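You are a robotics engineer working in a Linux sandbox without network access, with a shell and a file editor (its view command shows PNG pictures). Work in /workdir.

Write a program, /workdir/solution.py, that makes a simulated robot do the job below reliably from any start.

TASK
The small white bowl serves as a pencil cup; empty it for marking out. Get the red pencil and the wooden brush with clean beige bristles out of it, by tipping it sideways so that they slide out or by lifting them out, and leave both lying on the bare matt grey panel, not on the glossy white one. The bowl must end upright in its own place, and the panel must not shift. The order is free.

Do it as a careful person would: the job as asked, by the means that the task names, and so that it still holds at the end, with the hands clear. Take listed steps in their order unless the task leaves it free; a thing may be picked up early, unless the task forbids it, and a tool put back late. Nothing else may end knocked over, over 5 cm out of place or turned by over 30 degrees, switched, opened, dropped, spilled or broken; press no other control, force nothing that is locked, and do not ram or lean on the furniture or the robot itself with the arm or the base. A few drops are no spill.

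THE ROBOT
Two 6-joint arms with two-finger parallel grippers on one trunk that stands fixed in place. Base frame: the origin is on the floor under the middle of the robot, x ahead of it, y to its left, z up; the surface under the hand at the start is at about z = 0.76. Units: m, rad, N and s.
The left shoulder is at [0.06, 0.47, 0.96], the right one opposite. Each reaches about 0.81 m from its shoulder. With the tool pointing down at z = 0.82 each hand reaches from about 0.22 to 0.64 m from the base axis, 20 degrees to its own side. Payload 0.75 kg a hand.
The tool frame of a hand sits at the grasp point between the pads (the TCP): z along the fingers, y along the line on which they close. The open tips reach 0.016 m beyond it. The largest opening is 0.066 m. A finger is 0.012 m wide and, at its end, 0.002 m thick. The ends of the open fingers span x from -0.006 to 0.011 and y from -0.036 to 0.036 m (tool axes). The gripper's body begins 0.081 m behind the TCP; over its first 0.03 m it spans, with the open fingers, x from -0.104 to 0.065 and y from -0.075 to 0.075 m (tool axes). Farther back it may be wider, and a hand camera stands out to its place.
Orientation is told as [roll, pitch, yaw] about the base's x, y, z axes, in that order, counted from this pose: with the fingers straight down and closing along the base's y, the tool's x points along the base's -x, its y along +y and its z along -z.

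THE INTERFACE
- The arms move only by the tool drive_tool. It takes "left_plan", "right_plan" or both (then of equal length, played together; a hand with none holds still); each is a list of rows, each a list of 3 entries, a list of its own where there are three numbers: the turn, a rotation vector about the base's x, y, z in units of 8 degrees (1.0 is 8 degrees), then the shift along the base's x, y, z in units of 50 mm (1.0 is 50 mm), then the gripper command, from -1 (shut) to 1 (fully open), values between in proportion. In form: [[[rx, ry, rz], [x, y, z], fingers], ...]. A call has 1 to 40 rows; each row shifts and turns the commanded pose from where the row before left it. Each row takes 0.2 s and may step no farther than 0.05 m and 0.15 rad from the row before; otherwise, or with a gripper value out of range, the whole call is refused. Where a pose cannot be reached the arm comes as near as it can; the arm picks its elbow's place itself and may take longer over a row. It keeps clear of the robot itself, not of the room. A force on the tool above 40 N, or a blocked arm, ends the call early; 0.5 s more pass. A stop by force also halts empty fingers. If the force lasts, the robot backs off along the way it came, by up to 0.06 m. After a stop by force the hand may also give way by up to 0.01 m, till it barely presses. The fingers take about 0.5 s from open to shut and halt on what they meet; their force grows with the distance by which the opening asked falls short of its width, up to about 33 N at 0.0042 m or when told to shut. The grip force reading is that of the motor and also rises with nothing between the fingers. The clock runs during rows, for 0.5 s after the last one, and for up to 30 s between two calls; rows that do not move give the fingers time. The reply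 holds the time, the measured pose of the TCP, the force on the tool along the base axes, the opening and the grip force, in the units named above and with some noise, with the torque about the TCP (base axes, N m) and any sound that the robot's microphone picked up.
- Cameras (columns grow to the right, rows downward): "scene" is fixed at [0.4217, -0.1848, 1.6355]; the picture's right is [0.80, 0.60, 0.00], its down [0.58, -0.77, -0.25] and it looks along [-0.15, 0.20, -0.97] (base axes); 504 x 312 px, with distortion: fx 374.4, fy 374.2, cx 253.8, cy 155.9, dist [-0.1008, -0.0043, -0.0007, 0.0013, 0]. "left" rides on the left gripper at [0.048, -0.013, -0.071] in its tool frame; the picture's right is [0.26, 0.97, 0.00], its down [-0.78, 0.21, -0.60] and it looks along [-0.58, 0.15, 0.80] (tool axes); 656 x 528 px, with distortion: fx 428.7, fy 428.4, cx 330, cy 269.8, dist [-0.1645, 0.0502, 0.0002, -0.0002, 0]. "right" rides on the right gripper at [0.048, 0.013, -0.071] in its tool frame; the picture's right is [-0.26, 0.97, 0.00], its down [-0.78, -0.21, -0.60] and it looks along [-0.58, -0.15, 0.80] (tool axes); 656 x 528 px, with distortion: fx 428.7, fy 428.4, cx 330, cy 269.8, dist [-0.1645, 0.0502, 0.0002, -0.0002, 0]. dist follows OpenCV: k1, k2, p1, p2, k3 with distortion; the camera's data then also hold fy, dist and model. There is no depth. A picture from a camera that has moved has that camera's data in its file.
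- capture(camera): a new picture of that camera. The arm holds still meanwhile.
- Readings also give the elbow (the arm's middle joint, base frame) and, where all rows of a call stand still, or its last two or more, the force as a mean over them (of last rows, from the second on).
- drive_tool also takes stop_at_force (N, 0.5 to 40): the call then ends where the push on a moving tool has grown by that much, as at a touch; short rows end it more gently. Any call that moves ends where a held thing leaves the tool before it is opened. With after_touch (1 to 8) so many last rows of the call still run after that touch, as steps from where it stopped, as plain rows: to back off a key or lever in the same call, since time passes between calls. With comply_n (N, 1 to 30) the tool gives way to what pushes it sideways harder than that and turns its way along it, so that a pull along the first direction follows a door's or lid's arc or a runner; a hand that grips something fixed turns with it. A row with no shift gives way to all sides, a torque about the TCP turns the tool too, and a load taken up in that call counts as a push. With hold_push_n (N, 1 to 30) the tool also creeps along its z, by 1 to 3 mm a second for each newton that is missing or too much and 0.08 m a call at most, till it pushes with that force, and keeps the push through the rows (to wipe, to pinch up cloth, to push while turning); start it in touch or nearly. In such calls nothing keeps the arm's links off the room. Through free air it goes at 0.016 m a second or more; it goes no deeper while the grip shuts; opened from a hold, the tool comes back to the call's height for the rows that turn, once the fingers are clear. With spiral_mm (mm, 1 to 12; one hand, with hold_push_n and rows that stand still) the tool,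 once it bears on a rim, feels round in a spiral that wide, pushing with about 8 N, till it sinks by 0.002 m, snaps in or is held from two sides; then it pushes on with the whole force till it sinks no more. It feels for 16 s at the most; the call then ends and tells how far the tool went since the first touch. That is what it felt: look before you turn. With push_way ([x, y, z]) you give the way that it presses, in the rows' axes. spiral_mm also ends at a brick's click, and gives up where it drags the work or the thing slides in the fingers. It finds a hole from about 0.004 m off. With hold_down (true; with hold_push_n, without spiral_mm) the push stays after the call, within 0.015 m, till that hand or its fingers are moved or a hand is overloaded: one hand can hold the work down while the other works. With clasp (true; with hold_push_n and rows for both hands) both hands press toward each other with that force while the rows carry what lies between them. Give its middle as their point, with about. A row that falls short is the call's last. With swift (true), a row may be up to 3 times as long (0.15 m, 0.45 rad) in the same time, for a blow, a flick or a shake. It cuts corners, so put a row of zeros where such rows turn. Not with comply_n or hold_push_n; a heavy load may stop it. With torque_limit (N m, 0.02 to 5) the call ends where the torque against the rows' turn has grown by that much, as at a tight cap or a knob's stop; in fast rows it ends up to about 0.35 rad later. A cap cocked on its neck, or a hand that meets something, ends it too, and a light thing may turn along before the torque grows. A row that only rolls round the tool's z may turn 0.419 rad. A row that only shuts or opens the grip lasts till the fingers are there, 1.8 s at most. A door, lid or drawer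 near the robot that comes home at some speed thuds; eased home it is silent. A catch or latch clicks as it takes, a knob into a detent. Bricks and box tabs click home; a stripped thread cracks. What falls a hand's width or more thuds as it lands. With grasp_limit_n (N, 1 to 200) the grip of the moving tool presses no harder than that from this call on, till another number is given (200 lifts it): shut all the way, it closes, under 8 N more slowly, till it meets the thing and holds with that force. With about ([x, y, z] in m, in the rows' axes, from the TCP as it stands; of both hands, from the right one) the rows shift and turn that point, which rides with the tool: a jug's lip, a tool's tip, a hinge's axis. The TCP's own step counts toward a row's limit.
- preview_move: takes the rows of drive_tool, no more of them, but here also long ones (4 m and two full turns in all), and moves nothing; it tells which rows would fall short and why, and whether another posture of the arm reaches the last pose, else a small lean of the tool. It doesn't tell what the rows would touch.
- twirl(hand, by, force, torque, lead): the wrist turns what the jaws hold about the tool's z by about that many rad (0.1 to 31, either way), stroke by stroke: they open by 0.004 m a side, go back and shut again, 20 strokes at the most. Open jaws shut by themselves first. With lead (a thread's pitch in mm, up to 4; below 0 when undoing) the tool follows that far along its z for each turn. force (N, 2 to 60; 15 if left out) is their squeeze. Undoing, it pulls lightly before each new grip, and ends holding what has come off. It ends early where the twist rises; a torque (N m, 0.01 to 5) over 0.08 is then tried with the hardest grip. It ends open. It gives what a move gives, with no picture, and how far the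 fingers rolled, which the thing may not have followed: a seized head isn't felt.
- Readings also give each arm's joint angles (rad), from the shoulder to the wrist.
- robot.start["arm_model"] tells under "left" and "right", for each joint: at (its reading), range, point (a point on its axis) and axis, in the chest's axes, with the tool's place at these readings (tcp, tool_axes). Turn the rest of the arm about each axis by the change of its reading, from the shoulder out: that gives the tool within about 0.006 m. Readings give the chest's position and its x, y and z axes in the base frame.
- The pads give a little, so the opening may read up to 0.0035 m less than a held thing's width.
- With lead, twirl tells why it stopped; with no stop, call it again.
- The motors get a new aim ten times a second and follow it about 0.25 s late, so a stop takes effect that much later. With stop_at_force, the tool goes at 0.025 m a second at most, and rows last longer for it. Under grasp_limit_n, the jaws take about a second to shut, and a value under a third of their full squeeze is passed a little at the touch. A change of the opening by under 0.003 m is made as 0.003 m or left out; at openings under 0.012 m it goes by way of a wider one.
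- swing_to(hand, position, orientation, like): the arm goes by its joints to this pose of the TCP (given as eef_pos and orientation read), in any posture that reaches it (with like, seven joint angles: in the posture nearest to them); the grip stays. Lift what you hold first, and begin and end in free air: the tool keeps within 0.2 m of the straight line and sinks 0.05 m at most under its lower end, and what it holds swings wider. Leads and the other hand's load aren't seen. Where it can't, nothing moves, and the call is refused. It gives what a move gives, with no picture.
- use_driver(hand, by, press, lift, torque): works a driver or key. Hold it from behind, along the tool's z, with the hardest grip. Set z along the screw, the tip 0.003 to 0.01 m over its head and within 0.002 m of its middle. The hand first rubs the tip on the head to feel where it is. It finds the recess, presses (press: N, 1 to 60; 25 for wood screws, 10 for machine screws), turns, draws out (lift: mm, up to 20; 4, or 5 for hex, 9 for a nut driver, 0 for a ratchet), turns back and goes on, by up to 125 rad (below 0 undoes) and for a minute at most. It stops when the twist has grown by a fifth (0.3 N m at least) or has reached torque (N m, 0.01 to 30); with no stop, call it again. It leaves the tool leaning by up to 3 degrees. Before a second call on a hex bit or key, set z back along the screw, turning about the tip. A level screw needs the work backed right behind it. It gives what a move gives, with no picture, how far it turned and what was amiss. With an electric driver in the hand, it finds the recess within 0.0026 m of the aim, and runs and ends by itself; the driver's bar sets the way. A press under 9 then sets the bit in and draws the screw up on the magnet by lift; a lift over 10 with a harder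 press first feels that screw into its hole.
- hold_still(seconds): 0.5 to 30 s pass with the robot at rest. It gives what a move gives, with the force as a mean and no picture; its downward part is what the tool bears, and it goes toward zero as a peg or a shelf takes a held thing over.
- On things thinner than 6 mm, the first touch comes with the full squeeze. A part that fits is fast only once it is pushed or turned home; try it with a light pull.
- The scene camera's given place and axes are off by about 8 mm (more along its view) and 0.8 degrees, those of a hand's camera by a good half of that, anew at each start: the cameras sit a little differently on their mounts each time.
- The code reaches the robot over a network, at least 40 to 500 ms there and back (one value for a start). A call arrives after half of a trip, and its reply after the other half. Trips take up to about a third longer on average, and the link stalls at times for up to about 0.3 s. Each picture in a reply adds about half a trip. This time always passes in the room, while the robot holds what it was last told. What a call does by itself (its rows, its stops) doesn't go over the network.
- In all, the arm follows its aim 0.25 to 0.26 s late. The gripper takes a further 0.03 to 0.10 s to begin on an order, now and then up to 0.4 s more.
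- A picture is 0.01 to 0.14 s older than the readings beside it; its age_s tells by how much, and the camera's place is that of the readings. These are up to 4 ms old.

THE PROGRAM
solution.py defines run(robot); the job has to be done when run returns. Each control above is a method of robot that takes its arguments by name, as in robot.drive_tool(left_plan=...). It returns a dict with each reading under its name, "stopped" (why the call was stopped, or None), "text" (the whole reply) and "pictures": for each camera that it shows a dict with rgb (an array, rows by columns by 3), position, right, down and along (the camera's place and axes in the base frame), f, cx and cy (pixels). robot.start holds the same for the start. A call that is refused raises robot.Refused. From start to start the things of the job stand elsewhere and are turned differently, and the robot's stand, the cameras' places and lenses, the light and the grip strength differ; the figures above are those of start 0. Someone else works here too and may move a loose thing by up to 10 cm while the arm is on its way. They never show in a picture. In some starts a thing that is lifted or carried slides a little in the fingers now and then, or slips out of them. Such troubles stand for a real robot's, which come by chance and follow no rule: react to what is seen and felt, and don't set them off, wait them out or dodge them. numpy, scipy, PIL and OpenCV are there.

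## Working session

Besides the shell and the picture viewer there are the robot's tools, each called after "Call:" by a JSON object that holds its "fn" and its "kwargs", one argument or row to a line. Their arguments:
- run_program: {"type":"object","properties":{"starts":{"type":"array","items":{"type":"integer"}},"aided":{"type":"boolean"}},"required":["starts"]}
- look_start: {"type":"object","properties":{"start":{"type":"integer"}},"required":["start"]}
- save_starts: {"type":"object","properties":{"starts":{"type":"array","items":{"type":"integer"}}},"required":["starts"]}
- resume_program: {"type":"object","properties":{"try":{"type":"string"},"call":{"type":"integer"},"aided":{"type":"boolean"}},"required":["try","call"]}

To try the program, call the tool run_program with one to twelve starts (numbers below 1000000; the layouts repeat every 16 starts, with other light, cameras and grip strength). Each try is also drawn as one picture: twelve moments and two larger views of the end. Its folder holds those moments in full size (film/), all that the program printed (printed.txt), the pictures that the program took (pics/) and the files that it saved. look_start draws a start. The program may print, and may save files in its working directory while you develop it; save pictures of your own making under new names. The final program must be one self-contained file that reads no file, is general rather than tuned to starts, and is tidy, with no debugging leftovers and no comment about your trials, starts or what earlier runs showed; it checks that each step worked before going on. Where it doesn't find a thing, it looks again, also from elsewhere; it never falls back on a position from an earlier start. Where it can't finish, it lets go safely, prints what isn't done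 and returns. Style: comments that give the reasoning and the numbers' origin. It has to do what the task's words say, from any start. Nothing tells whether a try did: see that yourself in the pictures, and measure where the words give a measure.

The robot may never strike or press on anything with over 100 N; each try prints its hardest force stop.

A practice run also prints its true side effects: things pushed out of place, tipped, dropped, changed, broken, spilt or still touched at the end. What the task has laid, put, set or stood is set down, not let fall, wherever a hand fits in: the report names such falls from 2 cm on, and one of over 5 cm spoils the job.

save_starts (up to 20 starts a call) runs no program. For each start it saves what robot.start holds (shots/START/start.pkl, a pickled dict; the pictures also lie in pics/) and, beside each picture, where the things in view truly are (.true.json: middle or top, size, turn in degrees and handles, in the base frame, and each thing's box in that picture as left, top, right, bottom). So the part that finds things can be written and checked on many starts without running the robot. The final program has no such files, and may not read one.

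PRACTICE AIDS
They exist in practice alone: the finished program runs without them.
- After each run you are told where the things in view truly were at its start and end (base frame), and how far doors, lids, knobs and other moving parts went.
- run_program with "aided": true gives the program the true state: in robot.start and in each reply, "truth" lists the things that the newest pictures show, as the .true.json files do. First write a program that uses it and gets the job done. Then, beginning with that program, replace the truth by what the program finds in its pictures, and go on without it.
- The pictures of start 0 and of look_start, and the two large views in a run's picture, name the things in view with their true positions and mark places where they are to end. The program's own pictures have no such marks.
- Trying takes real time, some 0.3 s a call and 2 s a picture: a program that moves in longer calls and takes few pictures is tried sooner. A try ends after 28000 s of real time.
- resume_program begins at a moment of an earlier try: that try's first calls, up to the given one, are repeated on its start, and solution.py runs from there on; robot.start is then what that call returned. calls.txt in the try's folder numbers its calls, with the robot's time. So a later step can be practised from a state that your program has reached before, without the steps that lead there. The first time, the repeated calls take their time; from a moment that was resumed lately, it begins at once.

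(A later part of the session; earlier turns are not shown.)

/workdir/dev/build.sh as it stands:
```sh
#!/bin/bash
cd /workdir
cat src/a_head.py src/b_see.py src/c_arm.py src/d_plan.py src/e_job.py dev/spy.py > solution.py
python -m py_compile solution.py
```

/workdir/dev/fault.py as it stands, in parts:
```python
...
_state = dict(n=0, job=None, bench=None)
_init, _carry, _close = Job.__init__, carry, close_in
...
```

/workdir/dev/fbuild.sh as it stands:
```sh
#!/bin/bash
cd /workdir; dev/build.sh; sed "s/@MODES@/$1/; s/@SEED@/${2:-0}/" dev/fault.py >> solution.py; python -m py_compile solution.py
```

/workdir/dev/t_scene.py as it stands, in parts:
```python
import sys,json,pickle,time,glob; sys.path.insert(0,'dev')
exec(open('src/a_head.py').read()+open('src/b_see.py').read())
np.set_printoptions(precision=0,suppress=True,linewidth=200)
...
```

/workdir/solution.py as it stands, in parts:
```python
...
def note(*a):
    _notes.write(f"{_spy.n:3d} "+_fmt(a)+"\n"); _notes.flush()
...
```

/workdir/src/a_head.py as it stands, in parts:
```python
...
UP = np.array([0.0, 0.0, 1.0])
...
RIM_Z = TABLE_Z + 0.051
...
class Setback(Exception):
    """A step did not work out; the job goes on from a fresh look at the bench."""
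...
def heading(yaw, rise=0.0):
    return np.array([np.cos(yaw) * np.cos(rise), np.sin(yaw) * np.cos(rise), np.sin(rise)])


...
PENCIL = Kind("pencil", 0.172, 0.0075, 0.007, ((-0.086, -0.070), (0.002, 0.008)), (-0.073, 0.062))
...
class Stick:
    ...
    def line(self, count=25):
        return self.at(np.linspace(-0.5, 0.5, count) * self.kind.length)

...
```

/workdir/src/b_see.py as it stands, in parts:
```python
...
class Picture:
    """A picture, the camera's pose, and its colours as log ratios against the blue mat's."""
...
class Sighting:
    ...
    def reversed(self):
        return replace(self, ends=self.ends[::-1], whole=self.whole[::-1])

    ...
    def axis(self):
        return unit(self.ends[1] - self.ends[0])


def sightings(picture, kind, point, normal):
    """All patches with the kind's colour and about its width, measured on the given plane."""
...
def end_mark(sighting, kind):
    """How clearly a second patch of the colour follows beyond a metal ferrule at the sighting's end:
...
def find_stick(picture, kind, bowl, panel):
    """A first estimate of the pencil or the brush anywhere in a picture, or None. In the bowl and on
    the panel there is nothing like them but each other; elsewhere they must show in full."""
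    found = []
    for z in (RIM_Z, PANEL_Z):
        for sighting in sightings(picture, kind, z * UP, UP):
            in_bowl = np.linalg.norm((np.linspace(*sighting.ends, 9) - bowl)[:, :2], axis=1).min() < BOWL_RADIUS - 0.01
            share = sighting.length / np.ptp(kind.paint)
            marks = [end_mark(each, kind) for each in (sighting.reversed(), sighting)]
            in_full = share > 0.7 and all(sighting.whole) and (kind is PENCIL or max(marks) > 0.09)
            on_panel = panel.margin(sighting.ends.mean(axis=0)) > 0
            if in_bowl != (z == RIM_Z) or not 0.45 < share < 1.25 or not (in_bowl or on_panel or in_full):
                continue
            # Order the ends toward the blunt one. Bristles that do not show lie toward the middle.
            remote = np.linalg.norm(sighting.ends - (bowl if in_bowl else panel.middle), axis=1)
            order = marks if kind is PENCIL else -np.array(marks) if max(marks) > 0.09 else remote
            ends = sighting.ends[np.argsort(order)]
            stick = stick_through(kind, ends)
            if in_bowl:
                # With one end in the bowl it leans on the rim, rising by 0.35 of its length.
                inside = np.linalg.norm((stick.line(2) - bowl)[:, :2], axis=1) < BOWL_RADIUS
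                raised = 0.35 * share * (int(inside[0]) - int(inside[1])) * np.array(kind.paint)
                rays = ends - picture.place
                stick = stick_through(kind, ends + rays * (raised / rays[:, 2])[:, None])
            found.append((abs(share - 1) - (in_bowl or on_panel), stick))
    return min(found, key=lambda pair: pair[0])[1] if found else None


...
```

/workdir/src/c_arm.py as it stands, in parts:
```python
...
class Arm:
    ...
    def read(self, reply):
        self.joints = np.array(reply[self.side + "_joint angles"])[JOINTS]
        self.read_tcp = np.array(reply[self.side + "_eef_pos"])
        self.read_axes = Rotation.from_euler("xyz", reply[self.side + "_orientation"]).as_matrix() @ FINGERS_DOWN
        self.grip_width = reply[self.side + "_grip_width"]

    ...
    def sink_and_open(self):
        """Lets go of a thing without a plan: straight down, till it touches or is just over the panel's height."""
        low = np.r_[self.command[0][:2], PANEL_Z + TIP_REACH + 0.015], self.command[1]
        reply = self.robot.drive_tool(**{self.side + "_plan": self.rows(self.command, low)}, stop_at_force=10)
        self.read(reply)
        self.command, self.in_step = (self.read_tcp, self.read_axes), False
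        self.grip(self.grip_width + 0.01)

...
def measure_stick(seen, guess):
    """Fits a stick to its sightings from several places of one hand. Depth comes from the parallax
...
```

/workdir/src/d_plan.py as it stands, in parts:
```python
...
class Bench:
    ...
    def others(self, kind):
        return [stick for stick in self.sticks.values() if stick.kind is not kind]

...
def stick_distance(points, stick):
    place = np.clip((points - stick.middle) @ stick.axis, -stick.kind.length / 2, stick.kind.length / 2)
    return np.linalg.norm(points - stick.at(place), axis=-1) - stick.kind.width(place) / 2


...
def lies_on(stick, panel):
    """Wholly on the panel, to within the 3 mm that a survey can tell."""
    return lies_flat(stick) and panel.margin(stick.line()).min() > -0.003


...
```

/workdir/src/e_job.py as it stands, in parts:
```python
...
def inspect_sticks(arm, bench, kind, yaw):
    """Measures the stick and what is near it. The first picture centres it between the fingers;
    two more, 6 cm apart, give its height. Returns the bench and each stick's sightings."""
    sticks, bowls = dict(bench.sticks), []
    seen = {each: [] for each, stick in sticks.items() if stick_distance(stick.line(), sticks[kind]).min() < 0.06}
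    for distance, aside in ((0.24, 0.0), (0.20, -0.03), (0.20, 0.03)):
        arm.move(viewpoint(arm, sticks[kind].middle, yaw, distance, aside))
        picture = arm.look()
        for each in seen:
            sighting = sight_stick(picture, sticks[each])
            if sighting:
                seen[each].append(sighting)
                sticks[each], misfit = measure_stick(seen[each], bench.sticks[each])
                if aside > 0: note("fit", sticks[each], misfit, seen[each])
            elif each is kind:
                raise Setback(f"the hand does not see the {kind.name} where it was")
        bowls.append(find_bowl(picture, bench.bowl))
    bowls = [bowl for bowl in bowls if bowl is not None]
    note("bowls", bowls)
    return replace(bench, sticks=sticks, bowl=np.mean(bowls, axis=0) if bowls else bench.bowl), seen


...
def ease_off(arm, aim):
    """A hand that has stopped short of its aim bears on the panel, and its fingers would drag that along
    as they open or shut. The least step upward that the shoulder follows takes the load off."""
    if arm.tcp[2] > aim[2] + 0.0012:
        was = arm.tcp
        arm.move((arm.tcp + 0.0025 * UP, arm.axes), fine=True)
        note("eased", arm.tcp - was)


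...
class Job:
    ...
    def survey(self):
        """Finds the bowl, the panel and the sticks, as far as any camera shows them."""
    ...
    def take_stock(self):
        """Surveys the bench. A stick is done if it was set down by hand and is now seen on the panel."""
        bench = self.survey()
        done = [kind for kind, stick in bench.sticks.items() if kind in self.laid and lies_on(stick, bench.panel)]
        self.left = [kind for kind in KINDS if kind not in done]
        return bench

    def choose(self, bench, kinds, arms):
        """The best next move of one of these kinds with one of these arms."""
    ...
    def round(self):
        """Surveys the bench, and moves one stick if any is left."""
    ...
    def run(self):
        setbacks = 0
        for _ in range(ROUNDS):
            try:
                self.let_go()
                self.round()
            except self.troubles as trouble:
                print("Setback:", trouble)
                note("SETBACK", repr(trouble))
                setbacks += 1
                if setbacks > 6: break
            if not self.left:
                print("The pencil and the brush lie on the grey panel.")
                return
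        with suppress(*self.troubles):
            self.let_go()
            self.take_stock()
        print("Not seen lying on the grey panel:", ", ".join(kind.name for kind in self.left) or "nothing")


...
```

```bash
cd /workdir && cat >> dev/fault.py <<'EOF'
_carry2, _find = carry, find_stick
def carry(hold, spot):
    if _state['mode'] == 'D' and 'd' not in _state:
        _state['d'] = 1
        _carry(hold, spot); _state['job'].taken = None
        raise Setback('fault D')
    return _carry2(hold, spot)
def find_stick(picture, kind, bowl, panel):
    if _state['mode'] in 'DE' and picture.tcp is None and kind is PENCIL and _state['mode'] == 'E':
        return None
    return _find(picture, kind, bowl, panel)
EOF
dev/fbuild.sh DE
```

```text
(no output)
```

Call:
{"fn": "run_program", "kwargs": {
  "starts": [1,4,8,13],
  "aided": true
}}

```text
start 1: the program ran to its end; ended at 124 s after 72 calls; force stops 0; side effects: none; picture: runs/019_start1/film.png
truly, at the start (base frame, m): pencil middle [0.435, 0.049, 0.81], turned -90.0 degrees; bare panel top [0.393, -0.197, 0.768], turned 155.0 degrees; paint brush middle [0.46, 0.049, 0.809], turned -93.0 degrees; bare panel middle [0.393, -0.197, 0.764], turned 157.0 degrees; small bowl middle [0.45, 0.01, 0.786], turned -90.0 degrees; unpainted slat middle [0.58, 0.25, 0.764], turned -89.0 degrees; unpainted slat middle [0.586, 0.298, 0.764], turned -90.0 degrees; painted board middle [0.655, -0.164, 0.764], turned -91.0 degrees; unpainted slat middle [0.58, 0.346, 0.764], turned -87.0 degrees; red-streaked slat middle [0.682, -0.172, 0.772], turned -92.0 degrees; pink-and-green slat middle [0.682, -0.139, 0.772], turned -90.0 degrees; blue-dabbed slat middle [0.681, -0.205, 0.772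], turned -91.0 degrees; red-tipped slat middle [0.677, -0.232, 0.772], turned -92.0 degrees; red-blotched slat middle [0.682, -0.109, 0.772], turned -88.0 degrees; unpainted slat middle [0.586, 0.394, 0.764], turned -90.0 degrees; paper sheet middle [0.65, -0.35, 0.76], its own corners [[0.501, -0.245, 0.76], [0.501, -0.455, 0.761], [0.798, -0.455, 0.761], [0.798, -0.245, 0.76]], 100% lying open
truly, at the end (base frame, m): pencil middle [0.422, -0.194, 0.772], turned -134.0 degrees; bare panel top [0.393, -0.197, 0.768], turned 155.0 degrees; paint brush middle [0.374, -0.185, 0.772], turned -140.0 degrees; glue brush middle [0.54, -0.513, 0.764], turned 38.0 degrees; veined round pebble middle [0.491, -0.64, 0.767], turned 66.0 degrees; chipped pebble middle [0.506, -0.64, 0.768], turned 111.0 degrees; small veined angular pebble middle [0.515, -0.63, 0.767], turned 22.0 degrees; round pebble middle [0.5, -0.656, 0.769], turned -29.0 degrees; large angular pebble middle [0.529, -0.641, 0.771], turned -136.0 degrees; unpainted slat middle [0.58, 0.442, 0.764], turned -91.0 degrees; veined angular pebble middle [0.518, -0.664, 0.767], turned 40.0 degrees; bare panel middle [0.393, -0.197, 0.764], turned 157.0 degrees; long pebble middle [0.552, -0.63, 0.767], turned 14.0 degrees; unpainted slat middle [0.586, 0.394, 0.764], turned -90.0 degrees; angular pebble middle [0.546, -0.65, 0.768], turned 112.0 degrees; angular pebble middle [0.537, -0.665, 0.769], turned -60.0 degrees
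The pencil and the brush lie on the grey panel.

start 4: the program ran to its end; ended at 176 s after 90 calls; force stops 0; side effects: none; picture: runs/019_start4/film.png
truly, at the start (base frame, m): pencil middle [0.485, 0.199, 0.81], turned -90.0 degrees; bare panel top [0.437, -0.152, 0.768], turned -147.0 degrees; paint brush middle [0.51, 0.199, 0.809], turned -93.0 degrees; bare panel middle [0.437, -0.152, 0.764], turned -145.0 degrees; small bowl middle [0.5, 0.16, 0.786], turned -90.0 degrees; unpainted slat middle [0.63, 0.4, 0.764], turned -89.0 degrees; painted board middle [0.705, -0.014, 0.764], turned -91.0 degrees; red-tipped slat middle [0.727, -0.082, 0.772], turned -92.0 degrees; paper sheet middle [0.7, -0.2, 0.76], its own corners [[0.551, -0.095, 0.76], [0.551, -0.305, 0.761], [0.848, -0.305, 0.761], [0.848, -0.095, 0.76]], 100% lying open; unpainted slat middle [0.636, 0.448, 0.764], turned -90.0 degrees; glued panel middle [0.707, -0.193, 0.764], turned -88.0 degrees; blue-dabbed slat middle [0.731, -0.055, 0.772], turned -91.0 degrees; red-streaked slat middle [0.732, -0.022, 0.772], turned -92.0 degrees; glue brush middle [0.59, -0.363, 0.764], turned 38.0 degrees; pink-and-green slat middle [0.732, 0.011, 0.772], turned -90.0 degrees; red-blotched slat middle [0.733, 0.041, 0.772], turned -88.0 degrees
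truly, at the end (base frame, m): pencil middle [0.409, -0.166, 0.772], turned -76.0 degrees; bare panel top [0.437, -0.152, 0.768], turned -147.0 degrees; paint brush middle [0.455, -0.134, 0.772], turned -74.0 degrees; round pebble middle [0.55, -0.506, 0.769], turned -29.0 degrees; small long pebble middle [0.55, -0.478, 0.766], turned -166.0 degrees; speckled round pebble middle [0.549, -0.523, 0.767], turned -142.0 degrees; chipped pebble middle [0.556, -0.49, 0.768], turned 111.0 degrees; small veined round pebble middle [0.549, -0.537, 0.767], turned -80.0 degrees; speckled round pebble middle [0.55, -0.555, 0.767], turned 147.0 degrees; round pebble middle [0.545, -0.574, 0.77], turned 125.0 degrees; small veined angular pebble middle [0.565, -0.48, 0.767], turned 22.0 degrees; speckled long pebble middle [0.562, -0.53, 0.766], turned 34.0 degrees; veined angular pebble middle [0.568, -0.514, 0.767], turned 40.0 degrees; speckled round pebble middle [0.565, -0.544, 0.77], turned -163.0 degrees; speckled round pebble middle [0.547, -0.596, 0.768], turned -159.0 degrees; large angular pebble middle [0.579, -0.491, 0.771], turned -136.0 degrees
Setback: fault D
The pencil and the brush lie on the grey panel.

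start 8: the program ran to its end; ended at 163 s after 91 calls; force stops 0; side effects: none; picture: runs/019_start8/film.png
truly, at the start (base frame, m): pencil middle [0.435, 0.149, 0.81], turned -90.0 degrees; bare panel top [0.352, -0.099, 0.768], turned 150.0 degrees; paint brush middle [0.46, 0.149, 0.809], turned -93.0 degrees; bare panel middle [0.352, -0.099, 0.764], turned 152.0 degrees; unpainted slat middle [0.58, 0.35, 0.764], turned -89.0 degrees; small bowl middle [0.45, 0.11, 0.786], turned -90.0 degrees; unpainted slat middle [0.586, 0.398, 0.764], turned -90.0 degrees; unpainted slat middle [0.58, 0.446, 0.764], turned -87.0 degrees; unpainted slat middle [0.586, 0.494, 0.764], turned -90.0 degrees; unpainted slat middle [0.58, 0.542, 0.764], turned -91.0 degrees; painted board middle [0.655, -0.064, 0.764], turned -91.0 degrees; red-streaked slat middle [0.682, -0.072, 0.772], turned -92.0 degrees; pink-and-green slat middle [0.682, -0.039, 0.772], turned -90.0 degrees; blue-dabbed slat middle [0.681, -0.105, 0.772], turned -91.0 degrees; red-tipped slat middle [0.677, -0.132, 0.772], turned -92.0 degrees; lid middle [0.78, 0.25, 0.806], turned -90.0 degrees
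truly, at the end (base frame, m): pencil middle [0.308, -0.075, 0.772], turned -127.0 degrees; bare panel top [0.352, -0.099, 0.768], turned 150.0 degrees; paint brush middle [0.377, -0.112, 0.772], turned -137.0 degrees; veined round pebble middle [0.491, -0.54, 0.767], turned 66.0 degrees; small long pebble middle [0.5, -0.528, 0.766], turned -166.0 degrees; round pebble middle [0.5, -0.556, 0.769], turned -29.0 degrees; chipped pebble middle [0.506, -0.54, 0.768], turned 111.0 degrees; small veined angular pebble middle [0.515, -0.53, 0.767], turned 22.0 degrees; speckled round pebble middle [0.499, -0.573, 0.767], turned -142.0 degrees; small veined round pebble middle [0.499, -0.587, 0.767], turned -80.0 degrees; large angular pebble middle [0.529, -0.541, 0.771], turned -136.0 degrees; veined angular pebble middle [0.518, -0.564, 0.767], turned 40.0 degrees; speckled long pebble middle [0.512, -0.579, 0.766], turned 34.0 degrees; speckled round pebble middle [0.5, -0.605, 0.767], turned 147.0 degrees; speckled round pebble middle [0.515, -0.594, 0.77], turned -163.0 degrees; round pebble middle [0.495, -0.624, 0.77], turned 125.0 degrees
Setback: fault D
The pencil and the brush lie on the grey panel.

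start 13: the program ran to its end; ended at 140 s after 89 calls; force stops 0; side effects: none; picture: runs/019_start13/film.png
truly, at the start (base frame, m): pencil middle [0.435, 0.049, 0.81], turned -90.0 degrees; bare panel top [0.393, -0.167, 0.768], turned 72.0 degrees; paint brush middle [0.46, 0.049, 0.809], turned -93.0 degrees; bare panel middle [0.393, -0.167, 0.764], turned 74.0 degrees; small bowl middle [0.45, 0.01, 0.786], turned -90.0 degrees; painted board middle [0.655, -0.164, 0.764], turned -91.0 degrees; unpainted slat middle [0.58, 0.25, 0.764], turned -89.0 degrees; red-tipped slat middle [0.677, -0.232, 0.772], turned -92.0 degrees; blue-dabbed slat middle [0.681, -0.205, 0.772], turned -91.0 degrees; red-streaked slat middle [0.682, -0.172, 0.772], turned -92.0 degrees; paper sheet middle [0.65, -0.35, 0.76], its own corners [[0.501, -0.245, 0.76], [0.501, -0.455, 0.761], [0.798, -0.455, 0.761], [0.798, -0.245, 0.76]], 100% lying open; glued panel middle [0.657, -0.343, 0.764], turned -88.0 degrees; pink-and-green slat middle [0.682, -0.139, 0.772], turned -90.0 degrees; unpainted slat middle [0.586, 0.298, 0.764], turned -90.0 degrees; red-blotched slat middle [0.682, -0.109, 0.772], turned -88.0 degrees; glue brush middle [0.54, -0.513, 0.764], turned 38.0 degrees
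truly, at the end (base frame, m): pencil middle [0.402, -0.144, 0.772], turned -175.0 degrees; bare panel top [0.393, -0.167, 0.768], turned 72.0 degrees; paint brush middle [0.386, -0.193, 0.772], turned 178.0 degrees; glue brush middle [0.54, -0.513, 0.764], turned 38.0 degrees; veined round pebble middle [0.491, -0.64, 0.767], turned 66.0 degrees; chipped pebble middle [0.506, -0.64, 0.768], turned 111.0 degrees; small veined angular pebble middle [0.515, -0.63, 0.767], turned 22.0 degrees; round pebble middle [0.5, -0.656, 0.769], turned -29.0 degrees; unpainted slat middle [0.58, 0.442, 0.764], turned -91.0 degrees; large angular pebble middle [0.529, -0.641, 0.771], turned -136.0 degrees; speckled round pebble middle [0.499, -0.673, 0.767], turned -142.0 degrees; unpainted slat middle [0.586, 0.394, 0.764], turned -90.0 degrees; veined angular pebble middle [0.518, -0.664, 0.767], turned 40.0 degrees; long pebble middle [0.552, -0.63, 0.767], turned 14.0 degrees; unpainted slat middle [0.58, 0.346, 0.764], turned -87.0 degrees; angular pebble middle [0.537, -0.665, 0.769], turned -60.0 degrees
Setback: fault D
The pencil and the brush lie on the grey panel.
```

```bash
cd /workdir && python dev/ev.py 019; grep -E "MODE|survey|STOPPED" runs/019*/notes.txt | cut -c1-200
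```

```text
019_start1 n=72 pen m-1 z772 bru m17 z772 gap32 dpanel 0/0 dbowl 0 | grasp -1/-1/-2 2/-1/-0 | w 6.2 14.8 | rel 1/-0/1 -0/-1/-1 | misfit 1.4
019_start4 n=90 pen m11 z772 bru m11 z772 gap50 dpanel 0/0 dbowl 0 | grasp -0/-0/1 -1/-2/-1 -2/3/-4 | w 14.7 12.9 6.2 | rel -1/0/-1 -1/0/-0 | misfit 3.2
       26 SETBACK Setback('fault D')
019_start8 n=91 pen m9 z772 bru m15 z772 gap63 dpanel 0/0 dbowl 0 | grasp 0/1/-0 -1/-2/-1 -0/-0/1 | w 14.7 13.0 5.5 | rel -0/2/1 -2/1/-2 | misfit 2.0
       26 SETBACK Setback('fault D')
        28 SOUND heard: thud
019_start13 n=89 pen m15 z772 bru m15 z772 gap39 dpanel 0/0 dbowl 0 | grasp 1/1/0 0/-0/-0 1/0/-0 | w 5.9 5.9 14.7 | rel 1/-0/0 2/1/1 | misfit 2.1
       26 SETBACK Setback('fault D')
runs/019_start1/notes.txt:  0 MODE E
runs/019_start1/notes.txt:  8 survey [panel [ 394. -212.] yaw -24.0] [448.  -6. 811.] [pen [441.9  47.5 811. ] yaw -82.4 rise -22.2] [bru [457.4  31.5 810.8] yaw 87.6 rise 20.8]
runs/019_start1/notes.txt: 41 survey [panel [ 392. -194.] yaw -24.0] [448.  14. 811.] [pen [ 419.2 -222.1  768. ] yaw -131.9 rise 0.0] [bru [456.7  49.7 810.8] yaw 87.5 rise 20.8]
runs/019_start1/notes.txt: 72 survey [panel [ 394. -192.] yaw -24.0] [450.  14. 811.] [pen [ 421.1 -220.7  768. ] yaw -132.1 rise 0.0] [bru [ 373.6 -181.4  768. ] yaw 40.2 rise 0.0]
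runs/019_start13/notes.txt:  0 MODE D
runs/019_start13/notes.txt:  5 survey [panel [ 382. -166.] yaw 75.0] [438.  12. 811.] [pen [421.9  50.3 811. ] yaw 90.6 rise 19.6] [bru [447.1  48.3 811. ] yaw 87.2 rise 20.0]
runs/019_start13/notes.txt: 32 survey [panel [ 400. -174.] yaw 75.0] [456.   4. 811.] [pen [ 411.5 -150.2  768. ] yaw 5.5 rise 0.0] [bru [465.7  39.7 811. ] yaw 87.4 rise 20.0]
runs/019_start13/notes.txt: 60 survey [panel [ 402. -174.] yaw 75.0] [458.   2. 811.] [pen [ 410.3 -152.   768. ] yaw 4.7 rise 0.0] [bru [467.1  39.  811.1] yaw 87.7 rise 20.0]
runs/019_start13/notes.txt: 89 survey [panel [ 402. -176.] yaw 75.0] [456.   2. 811.] [pen [ 409.6 -152.2  768. ] yaw 5.1 rise 0.0] [bru [ 392.9 -201.9  768. ] yaw -1.4 rise 0.0]
runs/019_start4/notes.txt:  0 MODE D
runs/019_start4/notes.txt:  5 survey [panel [ 430. -136.] yaw 33.0] [496. 172. 811.] [pen [480.8 210.8 811.1] yaw 89.5 rise 20.7] [bru [505.4 208.7 810.8] yaw 86.4 rise 21.1]
runs/019_start4/notes.txt: 32 survey [panel [ 434. -158.] yaw 33.0] [498. 150. 811.] [pen [483.7 187.6 811. ] yaw 89.3 rise 20.7] [bru [ 409.4 -176.6  768. ] yaw 109.7 rise 0.0]
runs/019_start4/notes.txt: 62 survey [panel [ 434. -150.] yaw 33.0] [500. 158. 811.] [pen [485.5 196.5 811. ] yaw 89.1 rise 20.7] [bru [ 452.7 -137.3  768. ] yaw 105.2 rise 0.0]
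runs/019_start4/notes.txt: 90 survey [panel [ 434. -158.] yaw 33.0] [500. 152. 811.] [pen [ 406.4 -171.8  768. ] yaw 103.3 rise 0.0] [bru [ 453.1 -143.7  768. ] yaw 105.1 rise 0.0]
runs/019_start8/notes.txt:  0 MODE D
runs/019_start8/notes.txt:  5 survey [panel [ 362. -104.] yaw -27.0] [460. 104. 811.] [pen [445.1 142.6 811. ] yaw 89.8 rise 18.8] [bru [470.1 142.1 811. ] yaw 86.9 rise 19.2]
runs/019_start8/notes.txt: 27 STOPPED stopped in row 1 (left hand): the force on the tool changed by as much as was asked; the commanded pose now lies on the row's line, as far along as the tool got t
runs/019_start8/notes.txt: 32 survey [panel [ 352. -102.] yaw -27.0] [450. 106. 811.] [pen [435.1 143.5 811. ] yaw 89.5 rise 18.8] [bru [ 372.7 -114.1  768. ] yaw 70.6 rise 0.0]
runs/019_start8/notes.txt: 63 survey [panel [ 354. -102.] yaw -27.0] [452. 106. 811.] [pen [436.9 143.7 811. ] yaw 89.5 rise 18.8] [bru [ 374.5 -118.2  768. ] yaw 42.5 rise 0.0]
runs/019_start8/notes.txt: 91 survey [panel [ 350. -102.] yaw -27.0] [448. 106. 811.] [pen [303.  -79.4 768. ] yaw 53.4 rise 0.0] [bru [ 371.  -118.8  768. ] yaw 43.1 rise 0.0]
```

```bash
cd /workdir && cat > /tmp/t.py <<'EOF'
import sys,pickle,glob
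exec(''.join(open(f'src/{n}.py').read() for n in ('a_head','b_see','c_arm')))
start,log=pickle.load(open('runs/019_start1/log.pkl','rb'))
print([ (i+1,list(l[2]['pictures'])) for i,l in enumerate(log[:9]) if l[0]=='capture'])
p=Picture(log[6][2]['pictures']['left'])
for s in sightings(p,PENCIL,RIM_Z*UP,UP): print(s.ends.round(3),s.whole,end_mark(s.reversed(),PENCIL),end_mark(s,PENCIL))
print([(l[2]['left_force'],l[1].get('stop_at_force')) for l in pickle.load(open('runs/019_start8/log.pkl','rb'))[1][24:28]])
# scene pictures: marks at the true blunt / sharp end
out=[]
for r in sorted(glob.glob('runs/01[01]*')):
    start,log=pickle.load(open(r+'/log.pkl','rb'))
    for l in log:
        if l[0]=='capture' and 'scene' in l[2]['pictures']:
            t=[t for t in l[2]['truth'] if t['name']=='pencil']
            if not t: continue
            t=t[0]; p=Picture(l[2]['pictures']['scene']); ax=-heading(np.radians(t['yaw']))
            for s in sightings(p,PENCIL,t['centre'][2]*UP,UP):
                if np.linalg.norm(s.ends.mean(0)-t['centre'])<0.04 and s.length>0.09:
                    s=s if s.axis@ax>0 else s.reversed(); out.append((end_mark(s,PENCIL),end_mark(s.reversed(),PENCIL)))
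out=np.array(out); print(len(out),np.percentile(out,[0,5,25,50,75,95,100],axis=0).T.round(3))
EOF
python /tmp/t.py
```

```text
[(5, ['scene']), (7, ['left'])]
[[ 0.428 -0.007  0.811]
 [ 0.448  0.138  0.811]] (np.True_, np.False_) -0.010780916 -0.09
[[0.704 0.104 0.811]
 [0.713 0.061 0.811]] (np.False_, np.False_) -0.060870156 -0.05876222
[([-2.6, 1.0, -10.7], None), ([-19.3, 27.7, -2.0], None), ([-12.7, 21.7, -4.2], 10), ([-17.0, 25.1, -2.9], None)]
69 [[0.087 0.101 0.148 0.197 0.227 0.259 0.28 ]
 [0.    0.    0.    0.    0.    0.009 0.012]]
```

```bash
cd /workdir && python - <<'EOF'
def sub(path, old, new):
    s=open(path).read(); assert s.count(old)==1,(path,old,s.count(old)); open(path,'w').write(s.replace(old,new))
sub('src/b_see.py','''            # Order the ends toward the blunt one. Bristles that do not show lie toward the middle.
''','''            # Order the ends toward the blunt one; where no mark shows, that is the outer one.
''')
sub('src/b_see.py','''            order = marks if kind is PENCIL else -np.array(marks) if max(marks) > 0.09 else remote
''','''            order = remote if max(marks) < 0.06 else marks if kind is PENCIL else marks[::-1]
''')
sub('src/c_arm.py','''        """Lets go of a thing without a plan: straight down, till it touches or is just over the panel's height."""
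''','''        """Lets go of a thing without a plan: straight down, till it touches or is just over the panel's height.
        Friction alone changes the force reading by 15 N or more as the arm sets off, hence the high stop."""
''')
sub('src/c_arm.py','stop_at_force=10','stop_at_force=25')
EOF
dev/fbuild.sh DE
```

```text
(no output)
```

Call:
{"fn": "run_program", "kwargs": {
  "starts": [1,8],
  "aided": true
}}

```text
start 1: the program ran to its end; ended at 124 s after 72 calls; force stops 0; side effects: none; picture: runs/020_start1/film.png
truly, at the start (base frame, m): pencil middle [0.435, 0.049, 0.81], turned -90.0 degrees; bare panel top [0.393, -0.197, 0.768], turned 155.0 degrees; paint brush middle [0.46, 0.049, 0.809], turned -93.0 degrees; bare panel middle [0.393, -0.197, 0.764], turned 157.0 degrees; small bowl middle [0.45, 0.01, 0.786], turned -90.0 degrees; unpainted slat middle [0.58, 0.25, 0.764], turned -89.0 degrees; unpainted slat middle [0.586, 0.298, 0.764], turned -90.0 degrees; painted board middle [0.655, -0.164, 0.764], turned -91.0 degrees; unpainted slat middle [0.58, 0.346, 0.764], turned -87.0 degrees; red-streaked slat middle [0.682, -0.172, 0.772], turned -92.0 degrees; pink-and-green slat middle [0.682, -0.139, 0.772], turned -90.0 degrees; blue-dabbed slat middle [0.681, -0.205, 0.772], turned -91.0 degrees; red-tipped slat middle [0.677, -0.232, 0.772], turned -92.0 degrees; red-blotched slat middle [0.682, -0.109, 0.772], turned -88.0 degrees; unpainted slat middle [0.586, 0.394, 0.764], turned -90.0 degrees; paper sheet middle [0.65, -0.35, 0.76], its own corners [[0.501, -0.245, 0.76], [0.501, -0.455, 0.761], [0.798, -0.455, 0.761], [0.798, -0.245, 0.76]], 100% lying open
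truly, at the end (base frame, m): pencil middle [0.364, -0.184, 0.772], turned -134.0 degrees; bare panel top [0.393, -0.197, 0.768], turned 155.0 degrees; paint brush middle [0.415, -0.198, 0.772], turned -132.0 degrees; glue brush middle [0.54, -0.513, 0.764], turned 38.0 degrees; veined round pebble middle [0.491, -0.64, 0.767], turned 66.0 degrees; chipped pebble middle [0.506, -0.64, 0.768], turned 111.0 degrees; small veined angular pebble middle [0.515, -0.63, 0.767], turned 22.0 degrees; round pebble middle [0.5, -0.656, 0.769], turned -29.0 degrees; unpainted slat middle [0.58, 0.442, 0.764], turned -91.0 degrees; large angular pebble middle [0.529, -0.641, 0.771], turned -136.0 degrees; bare panel middle [0.393, -0.197, 0.764], turned 157.0 degrees; veined angular pebble middle [0.518, -0.664, 0.767], turned 40.0 degrees; unpainted slat middle [0.586, 0.394, 0.764], turned -90.0 degrees; long pebble middle [0.552, -0.63, 0.767], turned 14.0 degrees; angular pebble middle [0.546, -0.65, 0.768], turned 112.0 degrees; angular pebble middle [0.537, -0.665, 0.769], turned -60.0 degrees
The pencil and the brush lie on the grey panel.

start 8: the program ran to its end; ended at 192 s after 106 calls; force stops 0; side effects: none; picture: runs/020_start8/film.png
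truly, at the start (base frame, m): pencil middle [0.435, 0.149, 0.81], turned -90.0 degrees; bare panel top [0.352, -0.099, 0.768], turned 150.0 degrees; paint brush middle [0.46, 0.149, 0.809], turned -93.0 degrees; bare panel middle [0.352, -0.099, 0.764], turned 152.0 degrees; unpainted slat middle [0.58, 0.35, 0.764], turned -89.0 degrees; small bowl middle [0.45, 0.11, 0.786], turned -90.0 degrees; unpainted slat middle [0.586, 0.398, 0.764], turned -90.0 degrees; unpainted slat middle [0.58, 0.446, 0.764], turned -87.0 degrees; unpainted slat middle [0.586, 0.494, 0.764], turned -90.0 degrees; unpainted slat middle [0.58, 0.542, 0.764], turned -91.0 degrees; painted board middle [0.655, -0.064, 0.764], turned -91.0 degrees; red-streaked slat middle [0.682, -0.072, 0.772], turned -92.0 degrees; pink-and-green slat middle [0.682, -0.039, 0.772], turned -90.0 degrees; blue-dabbed slat middle [0.681, -0.105, 0.772], turned -91.0 degrees; red-tipped slat middle [0.677, -0.132, 0.772], turned -92.0 degrees; lid middle [0.78, 0.25, 0.806], turned -90.0 degrees
truly, at the end (base frame, m): pencil middle [0.308, -0.072, 0.772], turned -111.0 degrees; bare panel top [0.354, -0.096, 0.768], turned 151.0 degrees; paint brush middle [0.379, -0.114, 0.772], turned -137.0 degrees; veined round pebble middle [0.491, -0.54, 0.767], turned 66.0 degrees; small long pebble middle [0.5, -0.528, 0.766], turned -166.0 degrees; round pebble middle [0.5, -0.556, 0.769], turned -29.0 degrees; chipped pebble middle [0.506, -0.54, 0.768], turned 111.0 degrees; small veined angular pebble middle [0.515, -0.53, 0.767], turned 22.0 degrees; speckled round pebble middle [0.499, -0.573, 0.767], turned -142.0 degrees; small veined round pebble middle [0.499, -0.587, 0.767], turned -80.0 degrees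; veined angular pebble middle [0.518, -0.564, 0.767], turned 40.0 degrees; large angular pebble middle [0.529, -0.541, 0.771], turned -136.0 degrees; speckled long pebble middle [0.512, -0.579, 0.766], turned 34.0 degrees; speckled round pebble middle [0.5, -0.605, 0.767], turned 147.0 degrees; speckled round pebble middle [0.515, -0.594, 0.77], turned -163.0 degrees; round pebble middle [0.495, -0.624, 0.77], turned 125.0 degrees
Setback: fault D
Setback: the brush has moved
The pencil and the brush lie on the grey panel.
```

```bash
cd /workdir && python dev/ev.py 020; grep -E "MODE|survey|STOPPED" runs/020*/notes.txt | cut -c1-200
```

```text
020_start1 n=72 pen m14 z772 bru m8 z772 gap44 dpanel 0/0 dbowl 0 | grasp 1/-0/1 -0/-1/-1 | w 14.4 6.2 | rel -1/2/-0 0/-1/-1 | misfit 1.3
020_start8 n=106 pen m9 z772 bru m13 z772 gap45 dpanel 4/1 dbowl 0 | grasp 1/-0/1 -1/1/-2 -1/0/-0 | w 14.7 13.0 6.3 | rel 0/-0/-1 -2/0/-0 | misfit 23.8
       26 SETBACK Setback('fault D')
       46 SETBACK Setback('the brush has moved')
runs/020_start1/notes.txt:  0 MODE E
runs/020_start1/notes.txt:  8 survey [panel [ 394. -212.] yaw -24.0] [448.  -6. 811.] [pen [443.4  58.3 811. ] yaw 97.4 rise 21.8] [bru [457.5  31.5 810.8] yaw 87.6 rise 20.8]
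runs/020_start1/notes.txt: 41 survey [panel [ 392. -194.] yaw -24.0] [448.  14. 811.] [pen [445.   59.3 810.9] yaw 96.6 rise 21.4] [bru [ 413.8 -195.   768. ] yaw 48.6 rise 0.0]
runs/020_start1/notes.txt: 72 survey [panel [ 394. -192.] yaw -24.0] [448.  14. 811.] [pen [ 380.7 -190.8  768. ] yaw -131.1 rise 0.0] [bru [ 414.8 -195.4  768. ] yaw 48.6 rise 0.0]
runs/020_start8/notes.txt:  0 MODE D
runs/020_start8/notes.txt:  5 survey [panel [ 362. -104.] yaw -27.0] [460. 104. 811.] [pen [445.1 142.6 811. ] yaw 89.8 rise 18.8] [bru [470.1 142.1 811. ] yaw 86.9 rise 19.2]
runs/020_start8/notes.txt: 32 survey [panel [ 352. -102.] yaw -27.0] [450. 106. 811.] [pen [434.9 143.4 811. ] yaw 89.6 rise 18.8] [bru [ 376.6 -120.8  768. ] yaw 80.8 rise 0.0]
runs/020_start8/notes.txt: 49 survey [panel [ 354. -102.] yaw -27.0] [452. 106. 811.] [pen [436.7 143.3 811. ] yaw 89.7 rise 18.8] [bru [ 350.7 -109.2  768. ] yaw 79.8 rise 0.0]
runs/020_start8/notes.txt: 78 survey [panel [ 354. -100.] yaw -27.0] [452. 106. 811.] [pen [436.1 143.6 811. ] yaw 89.6 rise 18.8] [bru [ 376.  -120.6  768. ] yaw 42.7 rise 0.0]
runs/020_start8/notes.txt:106 survey [panel [352. -98.] yaw -27.0] [448. 106. 811.] [pen [303.9 -77.2 768. ] yaw 68.3 rise 0.0] [bru [ 373.6 -120.2  768. ] yaw 43.0 rise 0.0]
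```

```bash
cd /workdir && python - <<'EOF'
def sub(path, old, new):
    s=open(path).read(); assert s.count(old)==1,(path,old,s.count(old)); open(path,'w').write(s.replace(old,new))
sub('src/e_job.py','''        """Surveys the bench. A stick is done if it was set down by hand and is now seen on the panel."""
        bench = self.survey()
        done = [kind for kind, stick in bench.sticks.items() if kind in self.laid and lies_on(stick, bench.panel)]
''','''        """Surveys the bench. A stick is done if it was set down by hand and is now seen
        on the panel, and not across the other."""
        bench = self.survey()
        done = [kind for kind, stick in bench.sticks.items()
                if kind in self.laid and lies_on(stick, bench.panel)
                and all(stick_distance(stick.line(50), other).min() > 0 for other in bench.others(kind))]
''')
sub('src/e_job.py','''                sticks[each], misfit = measure_stick(seen[each], bench.sticks[each])
                if aside > 0: note("fit", sticks[each], misfit, seen[each])
''','''                sticks[each], _ = measure_stick(seen[each], bench.sticks[each])
''')
sub('src/e_job.py','''        was = arm.tcp
''','')
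sub('src/e_job.py','''note("eased", arm.tcp - was)''','''note("eased", arm.tcp - aim)''')
sub('src/e_job.py','''        setbacks = 0
''','')
sub('src/e_job.py','''                setbacks += 1
                if setbacks > 6: break
''','')
EOF
cat > dev/final.sh <<'EOF'
#!/bin/bash
cd /workdir
cat src/a_head.py src/b_see.py src/c_arm.py src/d_plan.py src/e_job.py | grep -v -E '^\s*note\(' > solution.py
python -m py_compile solution.py
EOF
chmod +x dev/final.sh; dev/final.sh; grep -n "note" solution.py; awk 'length>120{print FILENAME":"FNR": "length": "$0}' src/*.py; python -m pyflakes solution.py 2>&1 | head; wc -l solution.py
```

```text
src/a_head.py:88: 122: BRUSH = Kind("brush", 0.165, 0.008, 0.015, ((-0.040, -0.025, 0.0, 0.060), (0.017, 0.012, 0.013, 0.019)), (-0.031, 0.0825))
src/c_arm.py:128: 122:             yield start[0] + share * (goal[0] - start[0]), tilt @ turn((yaw0 + share * (yaw1 - yaw0)) * UP) @ FINGERS_DOWN
src/c_arm.py:279: 125:         fit = least_squares(lambda x: np.r_[np.arcsinh(misses(x, rays) / pixels) * 0.7, x / np.r_[0.01, 0.01, 0.06, spread]],
src/c_arm.py:320: 122:                 beyond -= 0.5 * kind.thickness * cosine * (outward * cosine > 0 or (kind is BRUSH and outward > 0) * -0.5)
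src/c_arm.py:322: 122:                 result.append([gap @ np.cross(ray, stick.axis) / sine / 0.0004, whole * 1.5 * np.arcsinh(beyond / 0.002)])
src/d_plan.py:26: 124:         return Bench(picture, panel, self.bowl + shift, {kind: stick.shifted(shift) for kind, stick in self.sticks.items()})
src/d_plan.py:134: 123:         hold = replace(hold, stick=hold.stick.shifted([0.0, side * np.clip(PLAY + 0.001 - gap / 2, 0, PLAY - 0.001), 0.0]))
src/d_plan.py:183: 125:         takes = [strain(taker, middles + 0.015 * unit(middles - taker.shoulder), axes_along(way * axes) @ turn([0, lean, 0]))
src/d_plan.py:197: 127:             costs = costs + np.linalg.norm(middles - near.middle, axis=1) / 0.05 + 2 * np.linalg.norm(axes - near.axis, axis=1)
src/e_job.py:185: 129:                 sticks = {kind: stick for kind in KINDS if (stick := sticks.get(kind) or find_stick(picture, kind, bowl, panel))}
src/e_job.py:206: 121:         plans = [plan_move(bench.sticks[kind], bench, arm, self.arms, self.failed) for kind, arm in product(kinds, arms)]
python3.13: No module named pyflakes
1231 solution.py
```

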